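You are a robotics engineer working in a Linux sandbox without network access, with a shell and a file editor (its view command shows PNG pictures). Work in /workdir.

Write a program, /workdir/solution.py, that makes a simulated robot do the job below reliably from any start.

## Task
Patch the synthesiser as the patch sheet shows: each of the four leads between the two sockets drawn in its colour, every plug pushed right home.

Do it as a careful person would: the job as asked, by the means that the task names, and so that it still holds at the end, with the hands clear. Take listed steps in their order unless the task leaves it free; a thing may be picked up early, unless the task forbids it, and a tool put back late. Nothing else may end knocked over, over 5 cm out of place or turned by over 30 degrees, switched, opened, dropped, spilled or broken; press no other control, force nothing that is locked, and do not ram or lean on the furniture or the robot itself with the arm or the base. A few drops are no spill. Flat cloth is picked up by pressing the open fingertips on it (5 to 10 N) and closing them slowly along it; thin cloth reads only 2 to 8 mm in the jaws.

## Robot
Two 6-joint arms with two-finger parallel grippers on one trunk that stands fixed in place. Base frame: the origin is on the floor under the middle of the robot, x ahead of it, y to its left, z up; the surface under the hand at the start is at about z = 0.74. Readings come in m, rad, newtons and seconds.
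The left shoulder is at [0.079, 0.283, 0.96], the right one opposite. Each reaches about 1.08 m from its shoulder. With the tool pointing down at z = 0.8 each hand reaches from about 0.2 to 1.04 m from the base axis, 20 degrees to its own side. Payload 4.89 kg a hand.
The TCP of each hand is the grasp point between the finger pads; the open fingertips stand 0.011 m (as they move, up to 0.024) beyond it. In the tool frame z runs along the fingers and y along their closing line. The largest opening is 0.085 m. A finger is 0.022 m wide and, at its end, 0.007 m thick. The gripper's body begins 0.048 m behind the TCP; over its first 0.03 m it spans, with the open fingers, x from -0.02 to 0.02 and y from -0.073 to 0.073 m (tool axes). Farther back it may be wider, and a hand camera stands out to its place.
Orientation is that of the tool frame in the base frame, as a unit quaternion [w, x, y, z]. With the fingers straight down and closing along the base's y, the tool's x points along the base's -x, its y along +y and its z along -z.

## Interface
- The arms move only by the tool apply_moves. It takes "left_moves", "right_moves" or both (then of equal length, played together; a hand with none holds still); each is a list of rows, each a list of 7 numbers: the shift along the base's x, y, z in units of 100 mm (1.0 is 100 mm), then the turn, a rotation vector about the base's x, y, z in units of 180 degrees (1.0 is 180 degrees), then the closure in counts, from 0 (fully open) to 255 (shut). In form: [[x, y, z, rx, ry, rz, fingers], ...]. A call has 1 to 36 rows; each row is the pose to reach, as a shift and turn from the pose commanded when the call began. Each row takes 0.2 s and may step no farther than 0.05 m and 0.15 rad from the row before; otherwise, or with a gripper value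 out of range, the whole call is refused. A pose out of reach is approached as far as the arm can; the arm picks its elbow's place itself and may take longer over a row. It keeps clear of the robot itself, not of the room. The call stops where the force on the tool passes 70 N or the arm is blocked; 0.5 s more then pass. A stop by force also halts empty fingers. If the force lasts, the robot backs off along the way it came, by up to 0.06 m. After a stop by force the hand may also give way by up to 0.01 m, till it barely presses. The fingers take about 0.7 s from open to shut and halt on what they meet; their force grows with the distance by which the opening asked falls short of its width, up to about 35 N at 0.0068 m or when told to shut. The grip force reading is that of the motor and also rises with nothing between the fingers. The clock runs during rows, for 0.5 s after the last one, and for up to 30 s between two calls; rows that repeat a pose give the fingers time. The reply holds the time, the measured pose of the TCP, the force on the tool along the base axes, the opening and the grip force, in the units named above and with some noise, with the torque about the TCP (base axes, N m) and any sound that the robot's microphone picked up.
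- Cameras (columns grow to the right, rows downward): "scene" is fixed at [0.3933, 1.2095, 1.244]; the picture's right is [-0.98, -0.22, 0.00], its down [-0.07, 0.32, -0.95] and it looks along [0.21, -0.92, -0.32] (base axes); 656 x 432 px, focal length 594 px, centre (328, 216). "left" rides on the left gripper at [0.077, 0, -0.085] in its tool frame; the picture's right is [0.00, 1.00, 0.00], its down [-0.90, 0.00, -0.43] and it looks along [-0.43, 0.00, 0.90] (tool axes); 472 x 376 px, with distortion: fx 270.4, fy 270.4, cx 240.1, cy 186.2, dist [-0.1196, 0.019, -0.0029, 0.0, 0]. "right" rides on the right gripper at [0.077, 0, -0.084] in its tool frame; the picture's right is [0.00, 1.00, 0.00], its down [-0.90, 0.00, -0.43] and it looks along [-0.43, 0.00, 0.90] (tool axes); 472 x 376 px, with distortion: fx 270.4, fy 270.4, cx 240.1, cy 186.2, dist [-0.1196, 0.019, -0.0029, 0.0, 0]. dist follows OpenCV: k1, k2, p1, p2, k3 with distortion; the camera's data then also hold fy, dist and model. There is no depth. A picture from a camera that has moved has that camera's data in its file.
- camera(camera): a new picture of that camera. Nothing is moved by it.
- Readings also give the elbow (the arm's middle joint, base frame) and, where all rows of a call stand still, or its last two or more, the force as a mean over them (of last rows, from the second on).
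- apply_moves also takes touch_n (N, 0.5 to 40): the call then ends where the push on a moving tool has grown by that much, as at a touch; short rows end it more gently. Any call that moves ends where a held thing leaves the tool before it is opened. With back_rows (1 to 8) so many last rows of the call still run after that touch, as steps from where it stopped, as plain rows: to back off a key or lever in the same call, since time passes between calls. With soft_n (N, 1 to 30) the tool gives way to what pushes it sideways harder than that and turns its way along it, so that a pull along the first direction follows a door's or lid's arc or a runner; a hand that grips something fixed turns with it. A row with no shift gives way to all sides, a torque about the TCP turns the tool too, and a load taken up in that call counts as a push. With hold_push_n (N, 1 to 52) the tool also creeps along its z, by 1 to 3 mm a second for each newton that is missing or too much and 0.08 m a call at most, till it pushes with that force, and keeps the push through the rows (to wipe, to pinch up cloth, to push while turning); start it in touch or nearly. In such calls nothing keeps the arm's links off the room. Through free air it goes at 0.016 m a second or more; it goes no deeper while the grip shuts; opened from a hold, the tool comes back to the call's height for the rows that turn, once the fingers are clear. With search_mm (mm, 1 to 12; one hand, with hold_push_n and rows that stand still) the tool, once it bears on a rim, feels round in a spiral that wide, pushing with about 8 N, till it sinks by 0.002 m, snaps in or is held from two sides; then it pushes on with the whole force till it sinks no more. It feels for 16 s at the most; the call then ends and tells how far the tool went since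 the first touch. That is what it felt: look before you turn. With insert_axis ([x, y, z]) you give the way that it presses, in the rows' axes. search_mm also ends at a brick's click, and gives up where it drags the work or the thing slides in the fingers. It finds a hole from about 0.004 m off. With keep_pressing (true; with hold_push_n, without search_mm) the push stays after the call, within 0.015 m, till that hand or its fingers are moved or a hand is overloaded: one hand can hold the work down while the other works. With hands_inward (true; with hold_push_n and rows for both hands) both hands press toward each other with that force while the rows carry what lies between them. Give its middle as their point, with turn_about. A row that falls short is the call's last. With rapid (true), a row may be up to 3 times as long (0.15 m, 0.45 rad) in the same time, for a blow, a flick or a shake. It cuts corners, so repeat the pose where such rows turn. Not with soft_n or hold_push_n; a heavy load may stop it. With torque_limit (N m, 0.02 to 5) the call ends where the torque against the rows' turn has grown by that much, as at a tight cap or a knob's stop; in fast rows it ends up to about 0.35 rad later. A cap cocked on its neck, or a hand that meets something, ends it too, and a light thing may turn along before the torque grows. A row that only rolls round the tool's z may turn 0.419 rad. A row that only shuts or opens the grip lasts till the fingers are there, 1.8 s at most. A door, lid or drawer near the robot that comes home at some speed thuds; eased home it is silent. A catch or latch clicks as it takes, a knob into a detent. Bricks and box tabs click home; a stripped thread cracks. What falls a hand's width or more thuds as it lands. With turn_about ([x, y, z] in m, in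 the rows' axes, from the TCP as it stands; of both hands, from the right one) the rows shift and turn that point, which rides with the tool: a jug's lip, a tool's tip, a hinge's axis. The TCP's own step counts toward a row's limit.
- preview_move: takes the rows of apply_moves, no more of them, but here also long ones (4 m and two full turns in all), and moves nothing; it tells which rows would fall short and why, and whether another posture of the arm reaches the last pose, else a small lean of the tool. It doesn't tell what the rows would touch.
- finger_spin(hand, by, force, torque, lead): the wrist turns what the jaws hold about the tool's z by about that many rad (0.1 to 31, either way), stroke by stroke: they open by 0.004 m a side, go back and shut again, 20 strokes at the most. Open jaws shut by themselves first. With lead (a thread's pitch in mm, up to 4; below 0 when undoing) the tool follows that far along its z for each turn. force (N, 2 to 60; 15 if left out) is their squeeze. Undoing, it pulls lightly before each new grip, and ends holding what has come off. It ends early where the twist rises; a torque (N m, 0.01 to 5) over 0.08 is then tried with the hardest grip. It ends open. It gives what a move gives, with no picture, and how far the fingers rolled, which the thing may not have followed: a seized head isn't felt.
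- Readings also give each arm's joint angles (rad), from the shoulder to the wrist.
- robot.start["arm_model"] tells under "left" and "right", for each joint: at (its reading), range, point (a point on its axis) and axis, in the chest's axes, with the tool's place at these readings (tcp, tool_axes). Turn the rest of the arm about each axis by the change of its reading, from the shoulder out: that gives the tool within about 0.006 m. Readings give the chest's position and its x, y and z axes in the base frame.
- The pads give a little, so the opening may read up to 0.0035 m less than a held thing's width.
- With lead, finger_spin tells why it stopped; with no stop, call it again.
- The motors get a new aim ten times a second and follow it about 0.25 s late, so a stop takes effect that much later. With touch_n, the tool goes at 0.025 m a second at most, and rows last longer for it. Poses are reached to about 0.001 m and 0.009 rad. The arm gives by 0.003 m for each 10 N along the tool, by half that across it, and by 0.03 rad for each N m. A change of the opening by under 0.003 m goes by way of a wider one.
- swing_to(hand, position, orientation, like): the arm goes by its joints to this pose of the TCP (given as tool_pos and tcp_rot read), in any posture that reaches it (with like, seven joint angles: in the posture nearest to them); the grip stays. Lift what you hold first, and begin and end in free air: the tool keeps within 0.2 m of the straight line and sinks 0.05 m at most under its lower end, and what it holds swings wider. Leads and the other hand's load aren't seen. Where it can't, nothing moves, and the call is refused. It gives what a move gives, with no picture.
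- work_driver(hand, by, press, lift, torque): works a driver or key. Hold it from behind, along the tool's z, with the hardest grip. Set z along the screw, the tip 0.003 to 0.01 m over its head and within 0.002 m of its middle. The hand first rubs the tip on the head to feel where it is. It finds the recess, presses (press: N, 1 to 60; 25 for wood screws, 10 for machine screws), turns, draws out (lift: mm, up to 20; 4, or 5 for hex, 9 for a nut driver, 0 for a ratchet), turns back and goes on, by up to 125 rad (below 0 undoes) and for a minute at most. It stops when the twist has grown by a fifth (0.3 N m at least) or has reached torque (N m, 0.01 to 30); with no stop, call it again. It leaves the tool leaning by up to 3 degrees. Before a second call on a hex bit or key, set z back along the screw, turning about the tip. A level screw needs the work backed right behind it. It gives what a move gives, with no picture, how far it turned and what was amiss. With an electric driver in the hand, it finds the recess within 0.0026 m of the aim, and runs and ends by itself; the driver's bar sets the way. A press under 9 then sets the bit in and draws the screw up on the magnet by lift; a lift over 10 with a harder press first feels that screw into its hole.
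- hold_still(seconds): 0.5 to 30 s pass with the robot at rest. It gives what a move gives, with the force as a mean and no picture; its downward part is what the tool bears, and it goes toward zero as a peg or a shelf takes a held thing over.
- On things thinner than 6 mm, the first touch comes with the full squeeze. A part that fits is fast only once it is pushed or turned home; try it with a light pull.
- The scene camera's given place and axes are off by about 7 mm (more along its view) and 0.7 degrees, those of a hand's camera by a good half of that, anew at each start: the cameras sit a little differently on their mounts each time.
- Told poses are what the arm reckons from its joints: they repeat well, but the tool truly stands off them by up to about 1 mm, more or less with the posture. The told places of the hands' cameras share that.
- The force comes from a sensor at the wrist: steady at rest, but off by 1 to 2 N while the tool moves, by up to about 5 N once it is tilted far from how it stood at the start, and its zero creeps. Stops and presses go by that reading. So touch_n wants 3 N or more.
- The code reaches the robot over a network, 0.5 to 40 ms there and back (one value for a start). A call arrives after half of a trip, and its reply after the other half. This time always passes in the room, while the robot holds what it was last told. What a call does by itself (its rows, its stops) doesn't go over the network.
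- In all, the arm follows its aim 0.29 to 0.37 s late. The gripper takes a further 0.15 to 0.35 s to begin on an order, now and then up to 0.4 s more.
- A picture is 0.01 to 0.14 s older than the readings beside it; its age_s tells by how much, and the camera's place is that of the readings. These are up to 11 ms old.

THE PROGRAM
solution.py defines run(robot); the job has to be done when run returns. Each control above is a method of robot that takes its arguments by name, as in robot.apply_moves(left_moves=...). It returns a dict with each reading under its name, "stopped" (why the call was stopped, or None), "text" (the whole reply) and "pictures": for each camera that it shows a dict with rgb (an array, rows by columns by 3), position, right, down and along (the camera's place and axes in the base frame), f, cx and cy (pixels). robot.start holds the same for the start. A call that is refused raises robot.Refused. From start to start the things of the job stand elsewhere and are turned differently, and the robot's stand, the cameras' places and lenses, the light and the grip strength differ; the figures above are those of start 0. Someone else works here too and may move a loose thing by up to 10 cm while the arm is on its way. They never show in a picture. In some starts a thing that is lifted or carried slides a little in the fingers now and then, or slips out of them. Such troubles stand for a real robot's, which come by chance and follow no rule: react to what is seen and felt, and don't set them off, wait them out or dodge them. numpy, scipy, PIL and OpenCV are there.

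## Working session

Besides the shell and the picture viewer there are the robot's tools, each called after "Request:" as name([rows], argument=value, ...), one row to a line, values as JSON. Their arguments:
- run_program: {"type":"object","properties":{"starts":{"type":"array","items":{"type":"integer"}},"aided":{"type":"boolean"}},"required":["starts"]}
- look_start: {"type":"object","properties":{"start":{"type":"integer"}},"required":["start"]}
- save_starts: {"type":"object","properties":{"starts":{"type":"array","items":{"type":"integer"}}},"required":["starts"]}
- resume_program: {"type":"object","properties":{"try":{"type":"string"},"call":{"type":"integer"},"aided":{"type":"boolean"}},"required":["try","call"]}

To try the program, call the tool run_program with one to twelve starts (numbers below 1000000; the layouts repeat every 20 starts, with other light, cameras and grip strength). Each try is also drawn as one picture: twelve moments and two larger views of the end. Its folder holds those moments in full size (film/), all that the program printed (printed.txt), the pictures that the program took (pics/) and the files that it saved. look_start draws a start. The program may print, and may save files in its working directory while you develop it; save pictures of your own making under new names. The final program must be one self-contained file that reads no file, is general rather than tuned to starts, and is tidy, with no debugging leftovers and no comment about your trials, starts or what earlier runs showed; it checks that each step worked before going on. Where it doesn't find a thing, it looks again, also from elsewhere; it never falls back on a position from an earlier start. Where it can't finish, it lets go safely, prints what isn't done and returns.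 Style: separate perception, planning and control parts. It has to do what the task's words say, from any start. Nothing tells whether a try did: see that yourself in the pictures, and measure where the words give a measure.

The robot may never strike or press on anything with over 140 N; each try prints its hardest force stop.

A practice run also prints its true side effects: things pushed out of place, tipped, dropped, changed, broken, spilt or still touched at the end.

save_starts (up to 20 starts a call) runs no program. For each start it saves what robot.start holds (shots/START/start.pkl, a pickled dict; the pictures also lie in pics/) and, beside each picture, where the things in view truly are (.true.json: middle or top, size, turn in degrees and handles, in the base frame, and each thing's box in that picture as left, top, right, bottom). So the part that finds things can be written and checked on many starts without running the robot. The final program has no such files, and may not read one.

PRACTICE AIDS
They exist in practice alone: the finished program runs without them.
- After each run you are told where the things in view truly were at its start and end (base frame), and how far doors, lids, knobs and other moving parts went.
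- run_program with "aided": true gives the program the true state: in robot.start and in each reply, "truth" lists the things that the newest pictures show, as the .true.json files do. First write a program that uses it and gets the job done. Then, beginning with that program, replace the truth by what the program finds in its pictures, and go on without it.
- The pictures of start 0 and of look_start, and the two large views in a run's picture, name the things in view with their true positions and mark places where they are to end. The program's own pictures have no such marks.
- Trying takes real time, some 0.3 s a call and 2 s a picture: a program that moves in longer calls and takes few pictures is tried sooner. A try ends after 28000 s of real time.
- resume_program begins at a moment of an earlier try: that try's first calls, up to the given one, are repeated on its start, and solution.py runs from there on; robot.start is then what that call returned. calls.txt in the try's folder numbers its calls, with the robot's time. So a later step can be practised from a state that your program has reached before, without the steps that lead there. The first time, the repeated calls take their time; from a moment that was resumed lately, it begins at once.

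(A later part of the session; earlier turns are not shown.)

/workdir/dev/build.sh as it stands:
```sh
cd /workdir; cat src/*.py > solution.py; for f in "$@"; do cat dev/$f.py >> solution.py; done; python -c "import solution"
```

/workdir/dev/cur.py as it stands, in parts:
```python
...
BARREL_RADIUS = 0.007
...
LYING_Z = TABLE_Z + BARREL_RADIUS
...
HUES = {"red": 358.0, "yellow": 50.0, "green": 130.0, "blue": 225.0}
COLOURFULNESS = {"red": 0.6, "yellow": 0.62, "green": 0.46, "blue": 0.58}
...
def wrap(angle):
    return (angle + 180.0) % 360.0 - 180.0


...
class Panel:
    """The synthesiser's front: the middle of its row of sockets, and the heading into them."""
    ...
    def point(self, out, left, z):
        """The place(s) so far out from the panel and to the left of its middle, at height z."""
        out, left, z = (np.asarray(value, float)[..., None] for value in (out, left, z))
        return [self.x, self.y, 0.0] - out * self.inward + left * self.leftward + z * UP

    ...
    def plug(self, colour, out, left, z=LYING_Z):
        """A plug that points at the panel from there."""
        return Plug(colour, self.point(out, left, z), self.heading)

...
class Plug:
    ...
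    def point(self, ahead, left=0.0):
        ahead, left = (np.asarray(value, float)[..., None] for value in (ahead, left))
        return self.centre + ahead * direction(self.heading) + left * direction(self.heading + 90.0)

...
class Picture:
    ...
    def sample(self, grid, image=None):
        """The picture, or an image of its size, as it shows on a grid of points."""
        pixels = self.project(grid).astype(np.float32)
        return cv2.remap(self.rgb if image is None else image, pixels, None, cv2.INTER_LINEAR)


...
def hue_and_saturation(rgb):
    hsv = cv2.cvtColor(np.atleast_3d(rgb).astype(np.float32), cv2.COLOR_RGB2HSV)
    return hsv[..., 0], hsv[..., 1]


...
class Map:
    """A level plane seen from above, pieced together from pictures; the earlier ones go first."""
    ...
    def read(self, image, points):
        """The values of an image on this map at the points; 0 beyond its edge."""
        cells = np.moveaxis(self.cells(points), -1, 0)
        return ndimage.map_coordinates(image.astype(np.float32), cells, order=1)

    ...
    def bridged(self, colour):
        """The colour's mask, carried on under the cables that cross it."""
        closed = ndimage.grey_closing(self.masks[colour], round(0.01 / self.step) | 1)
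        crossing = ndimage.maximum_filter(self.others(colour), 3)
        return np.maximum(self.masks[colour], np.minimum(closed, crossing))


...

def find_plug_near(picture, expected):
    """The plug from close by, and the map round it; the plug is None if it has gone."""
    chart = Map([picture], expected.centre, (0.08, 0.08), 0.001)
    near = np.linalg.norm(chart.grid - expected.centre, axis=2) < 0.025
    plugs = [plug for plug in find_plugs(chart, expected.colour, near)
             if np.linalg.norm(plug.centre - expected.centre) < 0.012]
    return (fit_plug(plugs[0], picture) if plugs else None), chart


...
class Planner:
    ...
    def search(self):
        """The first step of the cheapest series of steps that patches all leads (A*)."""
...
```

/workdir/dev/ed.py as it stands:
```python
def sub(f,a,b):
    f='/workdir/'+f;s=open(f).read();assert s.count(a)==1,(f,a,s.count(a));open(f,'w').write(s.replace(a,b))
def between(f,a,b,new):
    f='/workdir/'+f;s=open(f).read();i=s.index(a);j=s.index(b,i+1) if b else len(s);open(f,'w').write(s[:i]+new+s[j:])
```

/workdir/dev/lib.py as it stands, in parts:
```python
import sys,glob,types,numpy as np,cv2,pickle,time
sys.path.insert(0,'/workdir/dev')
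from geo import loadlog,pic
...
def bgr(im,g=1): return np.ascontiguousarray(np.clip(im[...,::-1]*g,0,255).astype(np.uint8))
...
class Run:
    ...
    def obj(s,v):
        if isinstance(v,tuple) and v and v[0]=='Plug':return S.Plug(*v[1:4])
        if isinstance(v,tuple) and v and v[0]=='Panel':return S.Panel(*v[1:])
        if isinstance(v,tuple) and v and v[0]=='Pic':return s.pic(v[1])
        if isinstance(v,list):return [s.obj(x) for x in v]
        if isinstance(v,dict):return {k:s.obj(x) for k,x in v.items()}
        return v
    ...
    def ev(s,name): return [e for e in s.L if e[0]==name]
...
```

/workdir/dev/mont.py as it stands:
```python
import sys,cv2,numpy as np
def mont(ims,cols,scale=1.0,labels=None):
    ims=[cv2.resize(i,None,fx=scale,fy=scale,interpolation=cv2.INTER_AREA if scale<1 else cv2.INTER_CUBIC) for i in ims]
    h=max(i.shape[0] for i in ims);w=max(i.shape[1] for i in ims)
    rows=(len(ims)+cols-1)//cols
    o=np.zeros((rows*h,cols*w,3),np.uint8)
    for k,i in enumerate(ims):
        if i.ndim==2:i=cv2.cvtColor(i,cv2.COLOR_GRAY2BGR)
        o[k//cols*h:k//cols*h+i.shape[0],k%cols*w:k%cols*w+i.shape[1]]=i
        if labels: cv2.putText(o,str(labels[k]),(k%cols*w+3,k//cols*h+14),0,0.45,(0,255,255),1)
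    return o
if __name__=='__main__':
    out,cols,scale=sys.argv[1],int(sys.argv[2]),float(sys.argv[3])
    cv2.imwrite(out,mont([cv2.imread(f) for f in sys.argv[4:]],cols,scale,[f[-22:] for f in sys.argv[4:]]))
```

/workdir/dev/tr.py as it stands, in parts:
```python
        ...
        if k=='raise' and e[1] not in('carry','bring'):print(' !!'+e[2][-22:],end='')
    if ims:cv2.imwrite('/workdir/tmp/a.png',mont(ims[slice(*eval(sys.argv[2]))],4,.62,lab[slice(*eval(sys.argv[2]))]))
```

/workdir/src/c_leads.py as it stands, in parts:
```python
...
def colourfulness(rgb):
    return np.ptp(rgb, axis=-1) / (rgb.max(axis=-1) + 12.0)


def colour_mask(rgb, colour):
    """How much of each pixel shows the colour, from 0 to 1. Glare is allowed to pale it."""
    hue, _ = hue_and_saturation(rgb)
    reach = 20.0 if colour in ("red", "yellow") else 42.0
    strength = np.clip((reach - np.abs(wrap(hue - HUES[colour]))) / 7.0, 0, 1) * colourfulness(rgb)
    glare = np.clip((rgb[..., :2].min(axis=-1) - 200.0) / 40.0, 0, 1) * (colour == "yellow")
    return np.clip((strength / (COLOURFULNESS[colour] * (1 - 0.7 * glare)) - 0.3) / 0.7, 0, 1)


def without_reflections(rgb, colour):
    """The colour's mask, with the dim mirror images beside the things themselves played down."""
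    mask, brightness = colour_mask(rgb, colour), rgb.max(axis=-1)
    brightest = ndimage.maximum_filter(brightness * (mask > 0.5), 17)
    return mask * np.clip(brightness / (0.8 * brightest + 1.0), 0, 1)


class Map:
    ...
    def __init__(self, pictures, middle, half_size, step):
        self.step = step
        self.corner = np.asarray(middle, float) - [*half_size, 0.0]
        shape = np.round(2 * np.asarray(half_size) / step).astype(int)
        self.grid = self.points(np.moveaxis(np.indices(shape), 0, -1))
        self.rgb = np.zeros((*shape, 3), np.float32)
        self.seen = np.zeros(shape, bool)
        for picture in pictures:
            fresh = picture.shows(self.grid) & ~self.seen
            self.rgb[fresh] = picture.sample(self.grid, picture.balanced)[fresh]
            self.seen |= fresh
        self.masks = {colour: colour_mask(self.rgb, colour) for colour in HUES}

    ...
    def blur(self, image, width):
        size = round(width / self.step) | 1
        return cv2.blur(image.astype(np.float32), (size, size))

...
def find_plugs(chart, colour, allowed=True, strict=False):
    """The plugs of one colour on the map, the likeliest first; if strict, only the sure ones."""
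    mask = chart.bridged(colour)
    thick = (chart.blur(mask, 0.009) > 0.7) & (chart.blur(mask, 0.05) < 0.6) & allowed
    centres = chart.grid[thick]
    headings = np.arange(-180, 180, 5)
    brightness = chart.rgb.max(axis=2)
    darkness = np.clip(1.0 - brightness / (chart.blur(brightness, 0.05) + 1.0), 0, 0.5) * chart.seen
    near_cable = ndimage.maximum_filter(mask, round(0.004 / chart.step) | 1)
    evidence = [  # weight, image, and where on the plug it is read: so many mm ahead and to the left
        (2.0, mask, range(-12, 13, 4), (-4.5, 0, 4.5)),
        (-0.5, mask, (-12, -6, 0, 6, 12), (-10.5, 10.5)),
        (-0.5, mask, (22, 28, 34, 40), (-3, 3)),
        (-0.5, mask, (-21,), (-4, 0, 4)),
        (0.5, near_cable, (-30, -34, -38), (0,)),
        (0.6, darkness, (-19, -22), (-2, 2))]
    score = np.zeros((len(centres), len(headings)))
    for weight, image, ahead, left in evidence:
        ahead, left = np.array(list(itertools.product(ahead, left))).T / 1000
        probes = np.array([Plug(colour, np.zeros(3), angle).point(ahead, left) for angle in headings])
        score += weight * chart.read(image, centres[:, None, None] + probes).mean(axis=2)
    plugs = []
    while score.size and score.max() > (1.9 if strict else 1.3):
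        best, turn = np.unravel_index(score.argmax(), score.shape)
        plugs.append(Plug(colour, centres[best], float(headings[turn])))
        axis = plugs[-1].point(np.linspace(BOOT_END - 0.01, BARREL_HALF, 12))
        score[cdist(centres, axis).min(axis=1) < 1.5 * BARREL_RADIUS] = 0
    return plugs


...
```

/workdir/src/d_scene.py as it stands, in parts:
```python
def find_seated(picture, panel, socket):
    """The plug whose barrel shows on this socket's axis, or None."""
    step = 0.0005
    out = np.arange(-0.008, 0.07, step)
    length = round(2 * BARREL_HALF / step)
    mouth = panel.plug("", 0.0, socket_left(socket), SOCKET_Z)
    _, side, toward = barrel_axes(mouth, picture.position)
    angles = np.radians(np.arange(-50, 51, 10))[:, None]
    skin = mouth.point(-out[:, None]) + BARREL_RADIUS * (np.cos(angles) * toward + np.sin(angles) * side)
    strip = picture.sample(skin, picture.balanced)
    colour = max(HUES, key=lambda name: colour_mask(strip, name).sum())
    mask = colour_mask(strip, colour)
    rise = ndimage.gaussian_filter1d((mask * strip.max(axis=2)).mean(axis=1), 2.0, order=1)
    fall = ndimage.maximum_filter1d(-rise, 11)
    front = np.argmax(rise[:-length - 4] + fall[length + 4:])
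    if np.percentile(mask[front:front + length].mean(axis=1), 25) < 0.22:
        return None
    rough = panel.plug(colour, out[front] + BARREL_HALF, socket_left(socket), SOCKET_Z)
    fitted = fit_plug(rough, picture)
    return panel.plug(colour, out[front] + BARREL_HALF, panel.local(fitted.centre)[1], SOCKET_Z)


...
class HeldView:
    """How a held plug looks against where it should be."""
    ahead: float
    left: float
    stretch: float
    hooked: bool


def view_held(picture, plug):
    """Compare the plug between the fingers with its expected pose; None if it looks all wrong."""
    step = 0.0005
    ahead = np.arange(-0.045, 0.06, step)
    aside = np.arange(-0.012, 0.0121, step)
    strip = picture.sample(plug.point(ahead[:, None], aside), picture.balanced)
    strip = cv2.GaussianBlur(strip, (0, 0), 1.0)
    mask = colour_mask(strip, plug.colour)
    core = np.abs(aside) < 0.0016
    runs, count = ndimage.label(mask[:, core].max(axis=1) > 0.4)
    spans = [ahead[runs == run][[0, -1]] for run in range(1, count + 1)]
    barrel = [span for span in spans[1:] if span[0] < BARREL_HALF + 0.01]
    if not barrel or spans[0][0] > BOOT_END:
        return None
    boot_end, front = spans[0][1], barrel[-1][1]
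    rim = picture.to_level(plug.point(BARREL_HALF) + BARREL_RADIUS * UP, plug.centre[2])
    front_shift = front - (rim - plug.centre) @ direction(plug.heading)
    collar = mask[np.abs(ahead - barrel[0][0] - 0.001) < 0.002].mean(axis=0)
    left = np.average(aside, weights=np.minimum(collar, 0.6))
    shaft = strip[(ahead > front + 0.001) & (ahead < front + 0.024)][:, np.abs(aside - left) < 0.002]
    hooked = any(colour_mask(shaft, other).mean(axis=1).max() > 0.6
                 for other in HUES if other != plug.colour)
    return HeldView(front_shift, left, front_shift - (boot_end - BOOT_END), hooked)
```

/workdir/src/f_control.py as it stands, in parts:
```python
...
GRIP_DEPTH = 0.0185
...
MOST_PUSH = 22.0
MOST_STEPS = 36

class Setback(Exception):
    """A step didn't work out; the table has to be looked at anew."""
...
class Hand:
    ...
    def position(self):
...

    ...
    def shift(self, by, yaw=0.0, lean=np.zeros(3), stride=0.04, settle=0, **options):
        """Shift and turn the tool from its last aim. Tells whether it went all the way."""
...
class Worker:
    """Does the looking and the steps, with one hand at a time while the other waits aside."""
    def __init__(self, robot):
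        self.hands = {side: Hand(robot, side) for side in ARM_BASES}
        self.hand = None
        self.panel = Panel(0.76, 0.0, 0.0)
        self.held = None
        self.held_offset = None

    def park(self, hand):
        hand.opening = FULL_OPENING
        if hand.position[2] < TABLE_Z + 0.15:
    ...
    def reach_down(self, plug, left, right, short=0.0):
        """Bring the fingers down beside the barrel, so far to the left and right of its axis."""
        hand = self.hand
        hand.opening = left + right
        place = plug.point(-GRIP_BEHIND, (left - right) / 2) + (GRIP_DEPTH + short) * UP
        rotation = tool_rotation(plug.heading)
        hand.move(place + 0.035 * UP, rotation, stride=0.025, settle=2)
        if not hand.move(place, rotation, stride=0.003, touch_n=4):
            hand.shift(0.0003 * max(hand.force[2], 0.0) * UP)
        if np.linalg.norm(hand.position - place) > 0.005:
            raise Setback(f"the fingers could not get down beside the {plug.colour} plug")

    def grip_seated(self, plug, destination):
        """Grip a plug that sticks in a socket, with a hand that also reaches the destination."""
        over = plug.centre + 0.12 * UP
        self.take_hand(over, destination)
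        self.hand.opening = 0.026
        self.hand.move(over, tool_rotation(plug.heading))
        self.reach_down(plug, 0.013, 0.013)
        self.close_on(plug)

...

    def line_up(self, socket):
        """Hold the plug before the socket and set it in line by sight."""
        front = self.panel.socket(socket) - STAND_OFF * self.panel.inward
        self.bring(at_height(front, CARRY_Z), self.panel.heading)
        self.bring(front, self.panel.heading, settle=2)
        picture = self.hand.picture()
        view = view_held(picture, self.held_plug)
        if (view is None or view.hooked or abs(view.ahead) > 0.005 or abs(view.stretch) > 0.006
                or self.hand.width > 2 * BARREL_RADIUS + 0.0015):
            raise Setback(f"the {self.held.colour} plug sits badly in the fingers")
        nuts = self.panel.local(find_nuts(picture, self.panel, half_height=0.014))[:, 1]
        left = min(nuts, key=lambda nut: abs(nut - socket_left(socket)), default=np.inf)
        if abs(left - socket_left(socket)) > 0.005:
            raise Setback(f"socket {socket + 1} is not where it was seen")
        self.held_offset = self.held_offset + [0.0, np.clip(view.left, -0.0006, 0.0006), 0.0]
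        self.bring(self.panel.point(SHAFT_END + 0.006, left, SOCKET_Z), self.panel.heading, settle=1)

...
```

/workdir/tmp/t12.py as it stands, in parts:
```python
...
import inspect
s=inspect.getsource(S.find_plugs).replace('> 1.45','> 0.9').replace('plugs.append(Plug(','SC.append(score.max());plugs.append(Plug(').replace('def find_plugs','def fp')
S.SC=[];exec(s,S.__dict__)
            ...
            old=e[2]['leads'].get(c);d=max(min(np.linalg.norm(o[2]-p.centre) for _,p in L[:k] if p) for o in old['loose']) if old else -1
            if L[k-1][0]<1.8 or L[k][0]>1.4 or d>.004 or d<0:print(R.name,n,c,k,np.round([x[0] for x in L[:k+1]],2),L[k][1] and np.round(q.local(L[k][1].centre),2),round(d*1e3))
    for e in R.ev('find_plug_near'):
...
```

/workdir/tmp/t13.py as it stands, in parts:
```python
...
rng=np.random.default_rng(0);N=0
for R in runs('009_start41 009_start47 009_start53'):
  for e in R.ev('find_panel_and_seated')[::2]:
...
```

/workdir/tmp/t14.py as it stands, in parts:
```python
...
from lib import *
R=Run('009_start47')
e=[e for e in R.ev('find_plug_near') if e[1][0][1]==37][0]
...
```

```bash
cd /workdir && cat > tmp/t18.py <<'E'
import sys;sys.path.insert(0,'/workdir/dev')
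from lib import *
C=[('010_start64',132),('010_start64',165),('010_start74',36),('010_start64',59),('010_start64',12),('010_start79',58),('009_start53',52),('009_start47',37)]
top=[];bot=[]
for r,n in C:
  R=Run(r)
  for e in R.ev('find_plug_near'):
    if e[1][0][1]!=n:continue
    p,x=R.obj(e[1])
    ch=S.Map([p],x.centre,(.04,.04),.001)
    top.append(cv2.resize(bgr(ch.rgb),None,fx=2,fy=2));bot.append(cv2.resize(bgr(np.repeat(ch.bridged(x.colour)[...,None],3,2)*255),None,fx=2,fy=2))
cv2.imwrite('tmp/a.png',np.vstack([np.hstack(top),np.hstack(bot)]))
E
python tmp/t18.py
```

```text
(no output)
```

View /workdir/tmp/a.png

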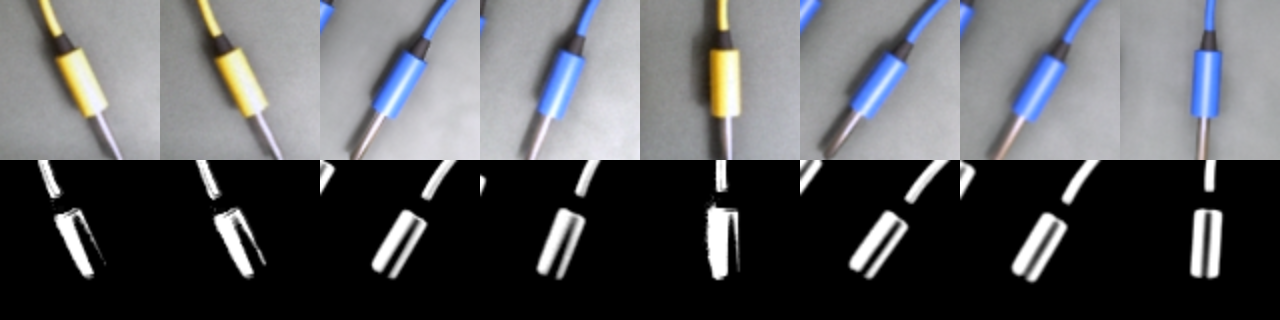

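```bash
cd /workdir && cat > tmp/t19.py <<'E'
import sys;sys.path.insert(0,'/workdir/dev')
from lib import *
C=[('010_start64',132),('010_start64',12),('010_start74',36),('010_start64',59),('010_start79',58)]
for r,n in C:
  R=Run(r)
  for e in R.ev('find_plug_near'):
    if e[1][0][1]!=n:continue
    p,x=R.obj(e[1]);f,_=S.find_plug_near(p,x)
    g=f.point(np.array([[.008]]),np.arange(-.010,.0101,.002))
    print(r,n,x.colour,p.rgb.reshape(-1,3).max(0))
    print(' '.join('%d,%d,%d'%tuple(v) for v in p.sample(g)[0]));print(' '.join('%d,%d,%d'%tuple(v) for v in p.sample(g,p.balanced)[0]))
E
python tmp/t19.py
```

```text
010_start64 132 yellow [255. 255. 255.]
105,103,89 86,77,58 152,120,33 229,208,81 239,241,150 238,244,202 240,245,225 235,240,204 230,235,179 162,160,127 163,162,141
107,104,103 88,77,67 155,121,38 234,209,94 245,243,174 244,245,234 246,247,255 241,241,237 235,237,208 166,161,147 166,163,163
010_start64 12 yellow [241. 245. 251.]
46,43,32 43,30,10 142,105,26 181,140,22 223,201,76 224,224,130 224,228,192 223,228,201 223,222,169 157,149,111 135,133,114
52,48,42 48,34,13 160,117,35 205,156,29 252,225,100 253,250,170 253,254,247 252,254,254 252,248,222 177,167,146 153,149,150
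010_start74 36 blue [249. 244. 249.]
65,64,54 53,56,60 47,72,124 70,117,198 94,145,223 169,199,231 207,226,240 119,168,222 102,145,202 156,161,148 162,164,140
72,71,72 58,61,81 52,79,166 78,128,255 105,159,255 187,218,255 229,248,255 132,184,255 113,159,253 173,177,197 180,180,187
010_start64 59 blue [254. 247. 255.]
79,82,70 72,77,85 58,86,148 86,134,227 104,156,238 178,211,249 201,229,254 126,177,240 114,154,213 150,160,155 164,169,149
87,88,87 79,83,105 64,92,184 95,144,255 114,167,255 195,226,255 220,246,255 138,190,255 125,165,255 165,171,193 179,181,185
010_start79 58 blue [255. 255. 255.]
63,65,57 60,66,75 46,74,129 73,121,206 83,138,232 153,188,251 192,222,255 111,162,239 100,141,206 134,143,140 141,150,132
69,69,69 66,69,92 50,78,158 79,127,252 91,145,255 167,198,255 210,233,255 121,170,255 110,149,249 147,150,172 154,157,161
```

```bash
cd /workdir && cat > tmp/e.py <<'E'
import sys;sys.path.insert(0,'/workdir/dev')
from ed import *
between('src/c_leads.py','def colour_mask','def without_reflections','''def colour_mask(rgb, colour, step=0.001):
    """How much of each pixel shows the colour, from 0 to 1; step is the size of a pixel.

    Glare pales yellow all over, and draws a white streak along a barrel of any colour."""
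    hue, _ = hue_and_saturation(rgb)
    reach = 20.0 if colour in ("red", "yellow") else 42.0
    strength = np.clip((reach - np.abs(wrap(hue - HUES[colour]))) / 7.0, 0, 1) * colourfulness(rgb)
    paled = np.clip((rgb[..., :2].min(axis=-1) - 200.0) / 40.0, 0, 1) * (colour == "yellow")
    mask = np.clip((strength / (COLOURFULNESS[colour] * (1 - 0.7 * paled)) - 0.3) / 0.7, 0, 1)
    streak = np.clip((rgb.max(axis=-1) - 215.0) / 25.0, 0, 1)
    return np.maximum(mask, streak * ndimage.grey_closing(mask, round(0.008 / step) | 1))


''')
sub('src/c_leads.py','colour_mask(self.rgb, colour) for','colour_mask(self.rgb, colour, step) for')
sub('src/c_leads.py','chart.blur(mask, 0.009) > 0.7','chart.blur(mask, 0.009) > 0.62')
sub('src/d_scene.py','''    colour = max(HUES, key=lambda name: colour_mask(strip, name).sum())
    mask = colour_mask(strip, colour)
''','''    colour, mask = max(((name, colour_mask(strip, name, step)) for name in HUES),
                       key=lambda item: item[1].sum())
''')
sub('src/d_scene.py','mask = colour_mask(strip, plug.colour)','mask = colour_mask(strip, plug.colour, step)')
sub('src/d_scene.py','colour_mask(shaft, other)','colour_mask(shaft, other, step)')
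sub('tmp/t12.py',"replace('> 1.45','> 0.9')","replace('> (1.9 if strict else 1.3)','> 0.9')")
sub('tmp/t12.py',"L[k-1][0]<1.8 or L[k][0]>1.4","L[k-1][0]<1.95 or L[k][0]>1.6")
E
python tmp/e.py && python tmp/t18.py && (python tmp/t16.py '009_* 010_*' 2>&1 | tail -12 & python tmp/t12.py '009_* 010_*' > tmp/o12.txt 2>&1; wait; tail -30 tmp/o12.txt)
```

```text
red 86 [0.2 0.  0.1] [0.6 0.7 0.4] [1.5 2.  1.2]
yellow 80 [ 0.3 -0.1  0.2] [0.6 0.8 0.6] [1.4 2.3 1.8]
green 48 [-0.   0.3  0.1] [0.7 0.7 0.6] [1.7 1.9 1.7]
blue 68 [ 0.3  0.1 -0.1] [0.7 0.7 0.5] [2.  1.7 1.3]
green 40 [ 0.2  0.3 -1.2  0. ] [0.6 0.4 0.4 0. ] [1.4 1.1 2.  0. ]
yellow 51 [ 0.6  0.  -1.   0. ] [1.1 0.6 1.  0. ] [3.3 1.1 3.4 0. ]
blue 38 [-0.3  0.3 -1.4  0. ] [0.8 0.4 0.5 0. ] [2.3 1.  2.3 0. ]
red 38 [ 0.8  0.3 -0.8  0. ] [0.6 0.4 0.5 0. ] [2.7 1.3 2.5 0. ]
0 []
010_start64 21 red 2 [2.68 2.67 1.72] [ 0.23 -0.18] 0
010_start64 23 red 2 [2.68 2.67 1.72] [ 0.23 -0.18] 0
010_start64 23 yellow 2 [2.7  2.68 1.65] [0.21 0.17] 2
010_start64 27 red 2 [2.67 2.65 1.71] [ 0.23 -0.17] 0
010_start64 29 red 2 [2.67 2.65 1.71] [ 0.23 -0.17] 0
010_start64 33 red 2 [2.66 2.66 1.7 ] [ 0.23 -0.17] 0
010_start64 37 red 2 [2.67 2.65 1.72] [ 0.23 -0.17] 0
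010_start64 39 red 2 [2.67 2.65 1.72] [ 0.23 -0.17] 0
010_start64 39 yellow 2 [2.68 2.67 1.7 ] [0.21 0.17] 1
010_start64 44 red 2 [2.69 2.67 1.71] [ 0.23 -0.17] 0
010_start64 49 red 2 [2.67 2.64 1.73] [ 0.23 -0.17] 0
010_start64 67 red 2 [2.66 2.63 1.71] [ 0.23 -0.17] 0
010_start64 72 red 2 [2.65 2.63 1.7 ] [ 0.23 -0.17] 0
010_start64 74 red 2 [2.65 2.63 1.7 ] [ 0.23 -0.17] 0
010_start64 74 yellow 2 [2.73 2.64 1.72] [0.2  0.11] 0
010_start64 81 yellow 2 [2.72 2.6  1.82] [0.25 0.12] 3
010_start64 90 red 2 [2.65 2.63 1.74] [ 0.23 -0.17] 1
010_start64 97 yellow 2 [2.77 2.61 1.71] [0.11 0.03] 5
010_start64 102 red 2 [2.67 2.67 1.72] [ 0.23 -0.17] 0
010_start64 104 red 2 [2.67 2.67 1.72] [ 0.23 -0.17] 0
010_start64 104 yellow 2 [2.78 2.56 1.86] [0.13 0.01] 0
010_start64 104 blue 2 [2.65 2.52 1.96] [ 0.25 -0.1 ] 2
010_start64 111 red 2 [2.58 2.51 1.8 ] [ 0.23 -0.18] 0
010_start64 111 yellow 2 [2.78 2.64 2.17] [0.3  0.09] 0
010_start64 116 red 2 [2.58 2.54 1.82] [ 0.23 -0.18] 0
Traceback (most recent call last):
  File "/workdir/tmp/t12.py", line 16, in <module>
    old=e[2]['leads'].get(c);d=max(min(np.linalg.norm(o[2]-p.centre) for _,p in L[:k] if p) for o in old['loose']) if old else -1
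                               ~~~^^^^^^^^^^^^^^^^^^^^^^^^^^^^^^^^^^^^^^^^^^^^^^^^^^^^^^^^^^^^^^^^^^^^^^^^^^^^^^^^
ValueError: max() iterable argument is empty
```

View /workdir/tmp/a.png

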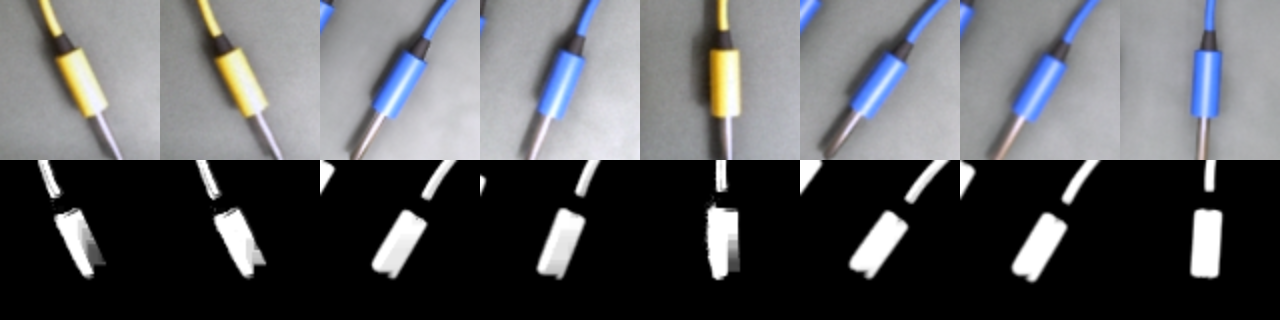

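```bash
cd /workdir && cat > tmp/e.py <<'E'
import sys;sys.path.insert(0,'/workdir/dev')
from ed import *
sub('src/c_leads.py','chart.blur(mask, 0.009) > 0.62','chart.blur(mask, 0.009) > 0.7')
sub('tmp/t12.py',"if old else -1","if old and old['loose'] and L[0][1] else -1")
E
python tmp/e.py && ((python tmp/t16.py '009_* 010_*' 2>&1 | tail -12; python tmp/t10.py '009_* 010_*' 2>&1 | tail -12 | cut -c1-400) & python tmp/t12.py '009_* 010_*' > tmp/o12.txt 2>&1; wait; wc -l tmp/o12.txt; tail -24 tmp/o12.txt)
```

```text
red 86 [0.2 0.  0.1] [0.6 0.7 0.4] [1.5 2.  1.2]
yellow 80 [ 0.3 -0.1  0.2] [0.6 0.8 0.6] [1.4 2.3 1.8]
green 48 [-0.   0.3  0.1] [0.7 0.7 0.6] [1.7 1.9 1.7]
blue 68 [ 0.3  0.1 -0.1] [0.7 0.7 0.5] [2.  1.7 1.3]
green 40 [ 0.2  0.3 -1.2  0. ] [0.6 0.4 0.4 0. ] [1.4 1.1 2.  0. ]
yellow 51 [ 0.6  0.  -1.   0. ] [1.1 0.6 1.  0. ] [3.3 1.1 3.4 0. ]
blue 38 [-0.3  0.3 -1.4  0. ] [0.8 0.4 0.5 0. ] [2.3 1.  2.3 0. ]
red 38 [ 0.8  0.3 -0.8  0. ] [0.6 0.4 0.5 0. ] [2.7 1.3 2.5 0. ]
0 []
DIFF 010_start78 41 None
DIFF 010_start78 42 None
DIFF 010_start78 43 None
0 167 [-0.6 -0.4 -0.1  0.2  1. ] fit [-2.6 -1.7 -0.5 -0.1  0.1] cover [0.92 0.99 1.  ] 0.0
1 1 [-0.6 -0.6 -0.6 -0.6 -0.6] fit [-1.8 -1.8 -1.8 -1.8 -1.8] cover [0.95 0.95 0.95] 0.0
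2 79 [-0.5 -0.4 -0.2  0.2  6.9] fit [-1.7 -1.1 -0.6 -0.3  6.7] cover [0.9  0.93 0.96] 0.0
4 69 [-0.6 -0.5 -0.1  0.1  7.8] fit [-1.8 -0.8 -0.5 -0.2  7.8] cover [0.9  0.96 0.98] 0.0
5 173 [-0.6 -0.3 -0.1  0.2  0.6] fit [-2.8 -0.7 -0.4 -0.1  0.1] cover [0.99 1.   1.  ] 0.0
6 84 [-0.4 -0.3 -0.   0.2 10.9] fit [-1.  -0.6 -0.4 -0.1  9.8] cover [0.96 0.97 0.98] 0.0
7 234 [-0.6 -0.4 -0.1  0.2 11.4] fit [-6.  -0.8 -0.4 -0.  11.3] cover [0.87 0.89 0.91] 0.0
8 95 [-0.5 -0.3 -0.   0.4  0.4] fit [-0.9 -0.6 -0.3  0.   0.1] cover [0.9  0.95 0.98] 0.0
9 246 [-0.6 -0.4 -0.1  0.2  0.4] fit [-3.9 -0.7 -0.3  0.1  0.3] cover [0.84 0.87 0.9 ] 0.0
148 tmp/o12.txt
010_start78 20 red 2 [2.57 2.55 1.82] [0.31 0.22] 0
010_start78 25 red 2 [2.55 2.54 1.73] [0.31 0.22] 0
010_start78 30 red 2 [2.55 2.55 1.77] [0.31 0.22] 0
010_start78 35 red 2 [2.56 2.55 1.74] [0.31 0.22] 0
010_start78 44 red 2 [2.55 2.52 1.74] [0.31 0.22] 0
010_start78 48 red 2 [2.57 2.55 1.82] [0.31 0.22] 0
010_start78 53 red 2 [2.57 2.55 1.79] [0.31 0.22] 0
010_start78 58 red 2 [2.59 2.55 1.79] [0.31 0.22] 0
010_start78 61 red 2 [2.57 2.55 1.76] [0.31 0.22] 0
010_start78 66 red 2 [2.56 2.54 1.77] [0.31 0.22] 0
010_start78 71 red 2 [2.57 2.54 1.76] [0.31 0.22] 0
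010_start78 76 red 2 [2.56 2.55 1.8 ] [0.31 0.22] 0
010_start78 80 red 2 [2.55 2.54 1.77] [0.31 0.23] 2
010_start78 84 red 2 [2.56 2.55 1.74] [0.31 0.22] 0
010_start78 88 red 2 [2.58 2.55 1.71] [0.31 0.23] 0
010_start78 92 red 2 [2.56 2.55 1.75] [0.31 0.23] 0
010_start78 96 red 2 [2.57 2.54 1.69] [0.31 0.23] 0
010_start78 100 red 2 [2.59 2.56 1.62] [0.31 0.23] 0
010_start78 104 red 2 [2.63 2.56 2.05] [0.24 0.23] 0
010_start78 109 red 2 [2.76 2.74 1.62] [0.34 0.11] 0
010_start78 114 red 1 [2.8  1.95] [0.14 0.01] 0
010_start79 24 yellow 2 [2.78 2.72 2.04] [0.3  0.06] 2
010_start79 86 yellow 1 [2.8  1.61] [ 0.13 -0.07] 0
[0.     2.0519 2.3067 2.6822] [0.     1.8193 2.0505 2.1686] [2.4228 2.4237 2.5055 2.5077 2.5099 2.5116 2.5168 2.5173]
```

```bash
cd /workdir && python - <<'E'
import re
for l in open('tmp/o12.txt').read().splitlines()[:-1]:
    s=[float(x) for x in re.search(r'\[(.*?)\]',l).group(1).split()];d=int(l.split()[-1])
    if s[-2]<2.0 or s[-2]-s[-1]<.35 or d>4 or d<0:print(l)
E
```

```text
009_start47 10 blue 2 [2.31 2.23 0.  ] None 5
009_start47 20 blue 2 [2.22 2.19 0.  ] None 5
009_start56 15 green 2 [2.36 1.43 0.  ] None -1000
010_start64 97 yellow 2 [2.77 2.61 1.71] [0.11 0.03] 5
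010_start64 121 yellow 1 [0 0] None -1000
010_start64 123 yellow 1 [2.77 1.65] [ 0.14 -0.01] -1000
010_start64 125 yellow 1 [2.77 0.  ] None -1000
010_start64 125 yellow 1 [2.77 0.  ] None -1000
010_start64 154 yellow 1 [1.67 0.  ] None -1000
010_start64 156 yellow 1 [2.79 1.66] [ 0.13 -0.01] -1000
010_start64 158 yellow 1 [2.79 0.  ] None -1000
010_start64 158 yellow 1 [2.79 0.  ] None -1000
010_start64 169 yellow 2 [2.76 2.53 2.08] [ 0.08 -0.01] 9
010_start64 184 yellow 1 [0 0] None -1000
010_start64 186 yellow 1 [2.77 1.7 ] [ 0.05 -0.04] -1000
010_start64 188 yellow 1 [2.77 0.  ] None -1000
010_start64 188 yellow 1 [2.77 0.  ] None -1000
010_start64 193 yellow 2 [2.79 2.53 2.05] [ 0.07 -0.01] 44
010_start64 208 yellow 1 [1.44 0.  ] None -1000
010_start64 210 yellow 1 [2.77 1.75] [ 0.05 -0.04] -1000
010_start64 212 yellow 1 [2.77 0.  ] None -1000
010_start64 212 yellow 1 [2.77 0.  ] None -1000
010_start64 217 yellow 2 [2.78 2.54 2.14] [ 0.07 -0.01] 9
010_start64 224 yellow 2 [2.67 2.52 0.  ] None -1000
010_start64 226 yellow 2 [2.67 2.52 0.  ] None -1000
010_start74 17 yellow 2 [2.64 2.6  1.5 ] [0.2  0.03] -1000
```

```bash
cd /workdir && ls dev && cat dev/shim.py && grep -v '^$' runs/010_start78/printed.txt | head -40 | cut -c1-150 && wc -l runs/010_start78/calls.txt && sed -n 1,3p runs/010_start78/calls.txt | cut -c1-200
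```

```text
base.py
build.sh
cur.py
ed.py
faults.py
geo.py
lib.py
mont.py
pk.py
proto.py
replay.py
shim.py
src_v1
tr.py


# ---- development shim ----
import pickle as _pk, traceback as _tb, sys as _sys
_run = run
_LOG = []
def _plain(v):
    if isinstance(v, Plug): return ('Plug', v.colour, v.centre, v.heading)
    if isinstance(v, Panel): return ('Panel', v.x, v.y, v.heading)
    if isinstance(v, Picture): return ('Pic', v._n)
    if isinstance(v, Lead): return dict(shape=v.shape, loose=_plain(v.loose), seated=_plain(v.seated), under=v.under, crossed=v.crossed)
    if isinstance(v, Scene): return dict(panel=_plain(v.panel), leads=_plain(v.leads))
    if isinstance(v, dict): return {k: _plain(x) for k, x in v.items()}
    if isinstance(v, (list, tuple)): return [_plain(x) for x in v]
    if hasattr(v, '__dataclass_fields__'): return dict(kind=type(v).__name__, **{k: _plain(getattr(v, k)) for k in v.__dataclass_fields__})
    if v is None or isinstance(v, (int, float, str, bool, np.generic)) or (isinstance(v, np.ndarray) and v.size < 3000): return v
    return type(v).__name__
def _spy(owner, name):
    f = owner[name] if isinstance(owner, dict) else getattr(owner, name)
    def g(*a, **k):
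        try: o = f(*a, **k)
        except Setback as e:
            _LOG.append(('raise', name, str(e))); raise
        _LOG.append((name, _plain(a), _plain(o), _sys._getframe(1).f_code.co_name)); return o
    owner.__setitem__(name, g) if isinstance(owner, dict) else setattr(owner, name, g)
for _n in 'find_leads read_sockets find_moved_panel find_plug_near fit_plug view_held room_beside other_lead_at_shaft calibrate read_sheet'.split():
    if _n in globals(): _spy(globals(), _n)
for _n in 'next_step landing resting_place'.split(): _spy(Planner, _n)
for _n in 'pick_up grip_seated line_up enter regrip push_home carry bring'.split(): _spy(Worker, _n)
_hp = Hand.picture
def _picture(s):
    p = _hp(s); p._n = sum(e[0] == 'pic' for e in _LOG) - 1
    _LOG[-1][2].update(mount=s.mount.copy(), clear=p.clear_rows, pos=s.position, rot=s.rotation.as_matrix()); return p
Hand.picture = _picture
def _stack():
    return '/'.join(f.name for f in _tb.extract_stack()[:-2] if f.name in Worker.__dict__)
class _Rec:
    def __init__(s, r):
        s.r = r; s.Refused = r.Refused; s.start = r.start
    def apply_moves(s, **k):
        o = s.r.apply_moves(**k); _LOG.append(('move', k, {a: b for a, b in o.items() if a != 'truth'}, _stack())); return o
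    def camera(s, **k):
        o = s.r.camera(**k); p = dict(o['pictures'][k['camera']]); p.pop('rgb')
        _LOG.append(('pic', k, dict(cam=p, truth=o.get('truth')), _stack())); return o
def run(robot):
    try: _run(_Rec(robot))
    except Exception: print(_tb.format_exc()[-900:])
    _pk.dump(_LOG, open('trace.pkl', 'wb'))
FAULT drop_lay
Trying again: the red plug is not in the fingers.
FAULT offgrip
FAULT panel
FAULT [0.    0.085 0.   ]
Trying again: socket 1 is not where it was seen.
FAULT drop_low
Trying again: the yellow plug is not in the fingers.
FAULT wrong
Trying again: the fingers could not get down beside the red plug.
Trying again: the fingers could not get down beside the red plug.
Trying again: the fingers could not get down beside the red plug.
Trying again: the fingers could not get down beside the red plug.
Trying again: the fingers could not get down beside the red plug.
Trying again: the fingers could not get down beside the red plug.
Trying again: the fingers could not get down beside the red plug.
All four leads are patched and pushed home.
562 runs/010_start78/calls.txt
1 2.5 s apply_moves
2 5.7 s apply_moves
3 5.7 s camera
```

```bash
cd /workdir && cat > tmp/t20.py <<'E'
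import sys;sys.path.insert(0,'/workdir/dev')
from lib import *
R=Run('010_start78');n=0;last=None
for e in R.L:
    if e[0] in('move','pic'):n+=1
    if e[0]=='move':last=e
    if e[0]=='calibrate':print('cal',e[2][0].round(6).tolist(),e[2][1])
    if e[0]=='read_sheet':print(e[2])
    if e[0]=='room_beside':rb=e[2]
    if e[0]=='next_step':ns=n
    if e[0]=='raise' and 'get down' in e[2]:
        s=[k for k in last[1] if 'moves' in k][0][:-6]
        print(ns,n,np.round(rb,3),s,last[2][s+'_tool_pos'],last[2][s+'_contact_force'])
E
python tmp/t20.py
```

```text
cal [-0.001542, -0.000989, -0.003765, -0.006825, -0.009818, 0.005622] ('Panel', np.float64(0.7158809942769189), np.float64(-0.004797333995676841), np.float64(-2.175532841471152))
cal [-0.005357, 0.001666, -0.006, 0.00299, -0.008077, -0.00541] ('Panel', np.float64(0.7152417467041627), np.float64(-0.004834932543782738), np.float64(-2.3307774699958257))
{'red': [2, 4], 'yellow': [0, 5], 'green': [7, 9], 'blue': [6, 8]}
381 386 [0.01 0.03] left [0.4748, 0.2257, 0.7769] [0.3, 0.0, -0.1]
381 386 [0.01 0.03] left [0.4748, 0.2257, 0.7769] [0.3, 0.0, -0.1]
394 399 [0.03  0.011] left [0.4792, 0.2487, 0.777] [0.7, -0.1, 0.6]
394 399 [0.03  0.011] left [0.4792, 0.2487, 0.777] [0.7, -0.1, 0.6]
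407 412 [0.011 0.03 ] left [0.4744, 0.2251, 0.7764] [0.7, -0.3, 0.0]
407 412 [0.011 0.03 ] left [0.4744, 0.2251, 0.7764] [0.7, -0.3, 0.0]
420 425 [0.03  0.011] left [0.4793, 0.2511, 0.7764] [0.6, 0.1, -0.4]
420 425 [0.03  0.011] left [0.4793, 0.2511, 0.7764] [0.6, 0.1, -0.4]
433 438 [0.011 0.03 ] left [0.4749, 0.2247, 0.7758] [0.3, -0.1, 0.4]
433 438 [0.011 0.03 ] left [0.4749, 0.2247, 0.7758] [0.3, -0.1, 0.4]
446 451 [0.03  0.012] left [0.4794, 0.2511, 0.7761] [0.3, -0.4, -0.7]
446 451 [0.03  0.012] left [0.4794, 0.2511, 0.7761] [0.3, -0.4, -0.7]
459 464 [0.03  0.013] left [0.4794, 0.251, 0.7756] [0.6, 0.3, 0.9]
459 464 [0.03  0.013] left [0.4794, 0.251, 0.7756] [0.6, 0.3, 0.9]
```

```bash
cd /workdir && cat > tmp/e.py <<'E'
import sys;sys.path.insert(0,'/workdir/dev')
from ed import *
f='src/f_control.py'
sub(f,'''        if np.linalg.norm(hand.position - place) > 0.005:
            raise Setback(f"the fingers could not get down beside the {plug.colour} plug")
''','''        if np.linalg.norm(hand.position - place) > 0.005:
            if hand.position[2] < LYING_Z + GRIP_DEPTH + 2.5 * BARREL_RADIUS:
                self.roll_aside()
            raise Setback(f"the fingers could not get down beside the {plug.colour} plug")

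    def roll_aside(self):
        """Spread the fingers with a light press, to roll away the lead that one of them is on."""
        for _ in range(5):
            self.hand.opening += 0.008
            self.hand.shift(np.zeros(3), settle=3, hold_push_n=4)
''')
sub(f,'MOST_STEPS = 36','MOST_STEPS = 44')
sub(f,'''        self.held_offset = None

''','''        self.held_offset = None
        self.doubts = Counter()

''')
between(f,'        view = view_held(picture, self.held_plug)','        nuts = self.panel.local','''        self.inspect_hold(picture, socket)
''')
sub(f,'''        self.held_offset = self.held_offset + [0.0, np.clip(view.left, -0.0006, 0.0006), 0.0]
''','')
sub(f,'''    def line_up(self, socket):
''','''    def inspect_hold(self, picture, socket):
        """Check how the plug sits in the fingers. After several doubts by sight, touch decides."""
        view = view_held(picture, self.held_plug)
        if view and view.in_order:
            self.held_offset = self.held_offset + [0.0, np.clip(view.left, -0.0006, 0.0006), 0.0]
        elif self.doubts[socket] < 3:
            self.doubts[socket] += 1
            raise Setback(f"the {self.held.colour} plug sits badly in the fingers")
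        if self.hand.width > 2 * BARREL_RADIUS + 0.0015:
            raise Setback(f"the fingers hold more than the {self.held.colour} plug")

    def line_up(self, socket):
''')
sub('src/d_scene.py','''    hooked: bool

''','''    hooked: bool

    @property
    def in_order(self):
        return not self.hooked and abs(self.ahead) < 0.005 and abs(self.stretch) < 0.006

''')
E
python tmp/e.py && cat > dev/res78.py <<'E'

def _cal(s, side):
    s.hands[side].mount = np.array({'left': [-0.001542, -0.000989, -0.003765, -0.006825, -0.009818, 0.005622], 'right': [-0.005357, 0.001666, -0.006, 0.00299, -0.008077, -0.00541]}[side])
    s.panel = Panel(0.71524, -0.00483, -2.33)
Worker.calibrate = _cal
Worker.read_patch = lambda s: {'red': [2, 4], 'yellow': [0, 5], 'green': [7, 9], 'blue': [6, 8]}
E
sh dev/build.sh shim res78
```

```text
(no output)
```

Request:
resume_program(try="010_start78", call=381, aided=true)

```text
start 78: the program ran to its end; ended at 1226 s after 190 calls; force stops 0; side effects: none; picture: runs/011_start78/film.png
truly, at the start (base frame, m): blue patch lead middle [0.549, 0.184, 0.743]; blue jack plug middle [0.647, 0.227, 0.747], turned 99.0 degrees; blue jack plug middle [0.656, 0.174, 0.747], turned 99.0 degrees; yellow patch lead middle [0.503, 0.085, 0.743]; yellow jack plug middle [0.604, 0.12, 0.747], turned 96.0 degrees; yellow jack plug middle [0.609, 0.066, 0.747], turned 93.0 degrees; green patch lead middle [0.544, 0.002, 0.743]; green jack plug middle [0.652, 0.0, 0.747], turned 75.0 degrees; green jack plug middle [0.635, -0.051, 0.747], turned 74.0 degrees; red patch lead middle [0.535, -0.173, 0.743]; red jack plug middle [0.636, -0.137, 0.747], turned 95.0 degrees; red jack plug middle [0.641, -0.191,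 0.747], turned 95.0 degrees; synthesiser rate knob middle [0.789, 0.164, 0.822], turned to 135.0 degrees (shut 0.0, open 270.0); synthesiser gain knob middle [0.777, -0.159, 0.822], turned to 135.0 degrees (shut 0.0, open 270.0); synthesiser tune knob middle [0.787, 0.107, 0.822], turned to 135.0 degrees (shut 0.0, open 270.0); synthesiser decay knob middle [0.779, -0.102, 0.822], turned to 135.0 degrees (shut 0.0, open 270.0)
truly, at the end (base frame, m): blue patch lead middle [0.605, -0.097, 0.758]; blue jack plug middle [0.708, -0.061, 0.774], turned 88.0 degrees; blue jack plug middle [0.705, -0.137, 0.774], turned 88.0 degrees; yellow patch lead middle [0.621, 0.076, 0.759]; yellow jack plug middle [0.716, 0.167, 0.774], turned 88.0 degrees; yellow jack plug middle [0.709, -0.023, 0.774], turned 88.0 degrees; green patch lead middle [0.603, -0.133, 0.757]; green jack plug middle [0.707, -0.099, 0.774], turned 88.0 degrees; green jack plug middle [0.704, -0.175, 0.774], turned 88.0 degrees; red patch lead middle [0.616, 0.051, 0.763]; red jack plug middle [0.713, 0.091, 0.774], turned -92.0 degrees; red jack plug middle [0.711, 0.015, 0.774], turned -92.0 degrees
truly, parts that move: synthesiser rate knob turns from 0 (shut) to 270 (open) degrees: 135 at the start, 135 to 135 on the way, 135 at the end; synthesiser gain knob turns from 0 (shut) to 270 (open) degrees: 135 at the start, 135 to 135 on the way, 135 at the end; synthesiser tune knob turns from 0 (shut) to 270 (open) degrees: 135 at the start, 135 to 135 on the way, 135 at the end; synthesiser decay knob turns from 0 (shut) to 270 (open) degrees: 135 at the start, 135 to 135 on the way, 135 at the end; synthesiser shape knob turns from 0 (shut) to 270 (open) degrees: 135 at the start, 135 to 135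 on the way, 135 at the end; synthesiser cutoff knob turns from 0 (shut) to 270 (open) degrees: 135 at the start, 135 to 135 on the way, 135 at the end; synthesiser peak knob turns from 0 (shut) to 270 (open) degrees: 135 at the start, 135 to 135 on the way, 135 at the end
Trying again: the fingers could not get down beside the red plug.
Trying again: the fingers could not get down beside the red plug.
All four leads are patched and pushed home.
```

```bash
cd /workdir && sh dev/build.sh && awk 'length>100{print FILENAME":"FNR": "$0}' src/*.py; python - <<'E'
import ast,re,collections
s=open('/workdir/solution.py').read();t=ast.parse(s)
names=set()
for n in ast.walk(t):
    if isinstance(n,(ast.FunctionDef,ast.ClassDef)):names.add(n.name)
    if isinstance(n,ast.Name) and isinstance(n.ctx,ast.Store):names.add(n.id)
    if isinstance(n,ast.alias):names.add(n.asname or n.name)
    if isinstance(n,ast.arg):names.add(n.arg)
    if isinstance(n,ast.Attribute) and isinstance(n.ctx,ast.Store):names.add(n.attr)
print([n for n in names if len(re.findall(r'\b'+n+r'\b',s))<2])
E
```

```text
src/b_see.py:37:         return np.all((pixels > 1) & (pixels < [self.rgb.shape[1] - 2, self.clear_rows - 2]), axis=-1)
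src/c_leads.py:86:     evidence = [  # weight, image, and where on the plug it is read: so many mm ahead and to the left
src/c_leads.py:96:         probes = np.array([Plug(colour, np.zeros(3), angle).point(ahead, left) for angle in headings])
src/c_leads.py:169:         fit = least_squares(errors, change, loss="cauchy", x_scale=spread, args=(body, edges, normals))
src/d_scene.py:9:     skin = mouth.point(-out[:, None]) + BARREL_RADIUS * (np.cos(angles) * toward + np.sin(angles) * side)
src/d_scene.py:41:     return panel, {socket: panel.plug(plug.colour, panel.local(plug.centre)[0], socket_left(socket), SOCKET_Z)
src/d_scene.py:83:     cable = trace_cable(chart, colour, first.point(BOOT_END - 0.004), second.point(BOOT_END - 0.004))
src/d_scene.py:142:         taken = [picture.to_level(plug.centre, LYING_Z) for plug in own.values() for picture in pictures]
src/d_scene.py:154:     known = [lead.shape[~picture.shows(lead.shape)] for name, lead in scene.leads.items() if name != colour]
src/d_scene.py:172:     return [np.append(aside[chart.read(busy, plug.point(ahead, side * aside)).max(axis=0) > 0.5], 0.03)[0]
src/d_scene.py:178:     return chart.read(chart.others(plug.colour), plug.point(ahead, [-0.003, 0.0, 0.003])).max() > 0.5
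src/d_scene.py:213:     shaft = strip[(ahead > front + 0.001) & (ahead < front + 0.024)][:, np.abs(aside - left) < 0.002]
src/e_plan.py:91:         spots = (self.spot(out, left) for out in (0.2, 0.25) for left in np.arange(-0.4, 0.401, 0.02))
src/e_plan.py:92:         self.spots = [spot for spot in spots if scene.has_room_for(spot.shape)] or [self.spot(0.2, 0.0)]
src/e_plan.py:99:         return lead_between(*(self.panel.plug("", out, left + side * LAY_WIDTH / 2) for side in (1, -1)))
src/e_plan.py:149:                               + [other.shape for other in self.scene.leads.values() if other is not lead])
src/e_plan.py:158:                     for out in np.arange(0.08, 0.23, 0.01) for aside in np.arange(-0.1, 0.101, 0.01)), key=cost)
src/e_plan.py:187:                 + max(0.0, askew - 55) / 15 + 2.0 * lead.crossed + 0.5 * self.tried[Connect, colour, end])
src/e_plan.py:193:         cost = 0.4 * nearness(dragged, other.shape, 0.025) + 0.8 * finger_crowding(mate, other.shape)
src/e_plan.py:198:         return 100 * max(0.0, min(max(overreach(side, place) for place in places) for side in ARM_BASES))
src/e_plan.py:211:             lifting = [sum(self.lift_cost(lead, end, *item) for item in leads.items()) for end in (0, 1)]
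src/e_plan.py:213:             yield (lifting[end] + patching(lead, end), Connect(lead.loose[end], self.patch[colour][end]),
src/e_plan.py:218:                                  + 0.15 * self.tried[Carry, colour, end] ** 2, end) for end in (0, 1))
src/e_plan.py:222:             merits += [lambda spot, left=left: 2 * abs(self.panel.local(spot.shape)[:, 1].mean() - left)
src/e_plan.py:241:                 to_come = sum(min(1.0, self.connect_cost(name, lying, 0), self.connect_cost(name, lying, 1))
src/e_plan.py:250:             clash(spot, others) + self.reach_cost(lead, step.end, spot) + 0.4 * (spot is not step.spot)
src/f_control.py:64:         turns = Rotation.from_rotvec(shares * np.radians(yaw) * UP) * Rotation.from_rotvec(shares * lean)
src/f_control.py:155:             pictures = [self.hand.look_from(*view_of(middle, 0.2, panel.heading + yaw, pitch, roll, 0.0))
src/f_control.py:164:         for left, distance, pitch in ((0.0, 0.36, 55), (-0.06, 0.4, 48), (0.06, 0.4, 48), (0.0, 0.46, 40)):
src/f_control.py:166:             patch = read_sheet(self.look_from(*view_of(target, distance, self.panel.heading, pitch)),
src/f_control.py:211:         self.held_offset = self.hand.rotation.inv().apply(plug.centre - self.hand.position) * [1, 0, 1]
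src/f_control.py:260:         self.reach_down(found, *np.clip(np.array(room_beside(chart, found)) - 0.009, 0.009, 0.014), short=0.0015)
src/f_control.py:316:         self.bring(self.panel.point(SHAFT_END + 0.006, left, SOCKET_Z), self.panel.heading, settle=1)
src/f_control.py:319:         return self.hand.shift((self.panel.gap(self.held_plug) - gap) * self.panel.inward, **options)
src/f_control.py:327:         self.hand.move(plug.point(-GRIP_BEHIND) + GRIP_DEPTH * UP, tool_rotation(plug.heading), settle=1)
src/f_control.py:340:         if not self.hand.heard_snap and (not smooth or abs(self.held_plug.centre[2] - SOCKET_Z) > 0.0015):
src/f_control.py:351:         self.advance_to(min(0.001, self.panel.gap(self.held_plug)), stride=0.0015, settle=2, touch_n=16)
src/f_control.py:354:             if self.push() > (SEATING_PUSH if self.hand.heard_snap or gap < 0.001 else MOST_PUSH) or gap < -0.005:
src/f_control.py:373:         spot = planner.landing(step, other_leads(planner.scene, self.hand.picture(), step.plug.colour))
src/f_control.py:437:     print("Not done: " + "; ".join(undone) if undone else "All four leads are patched and pushed home.")
['SHAFT_RADIUS']
```

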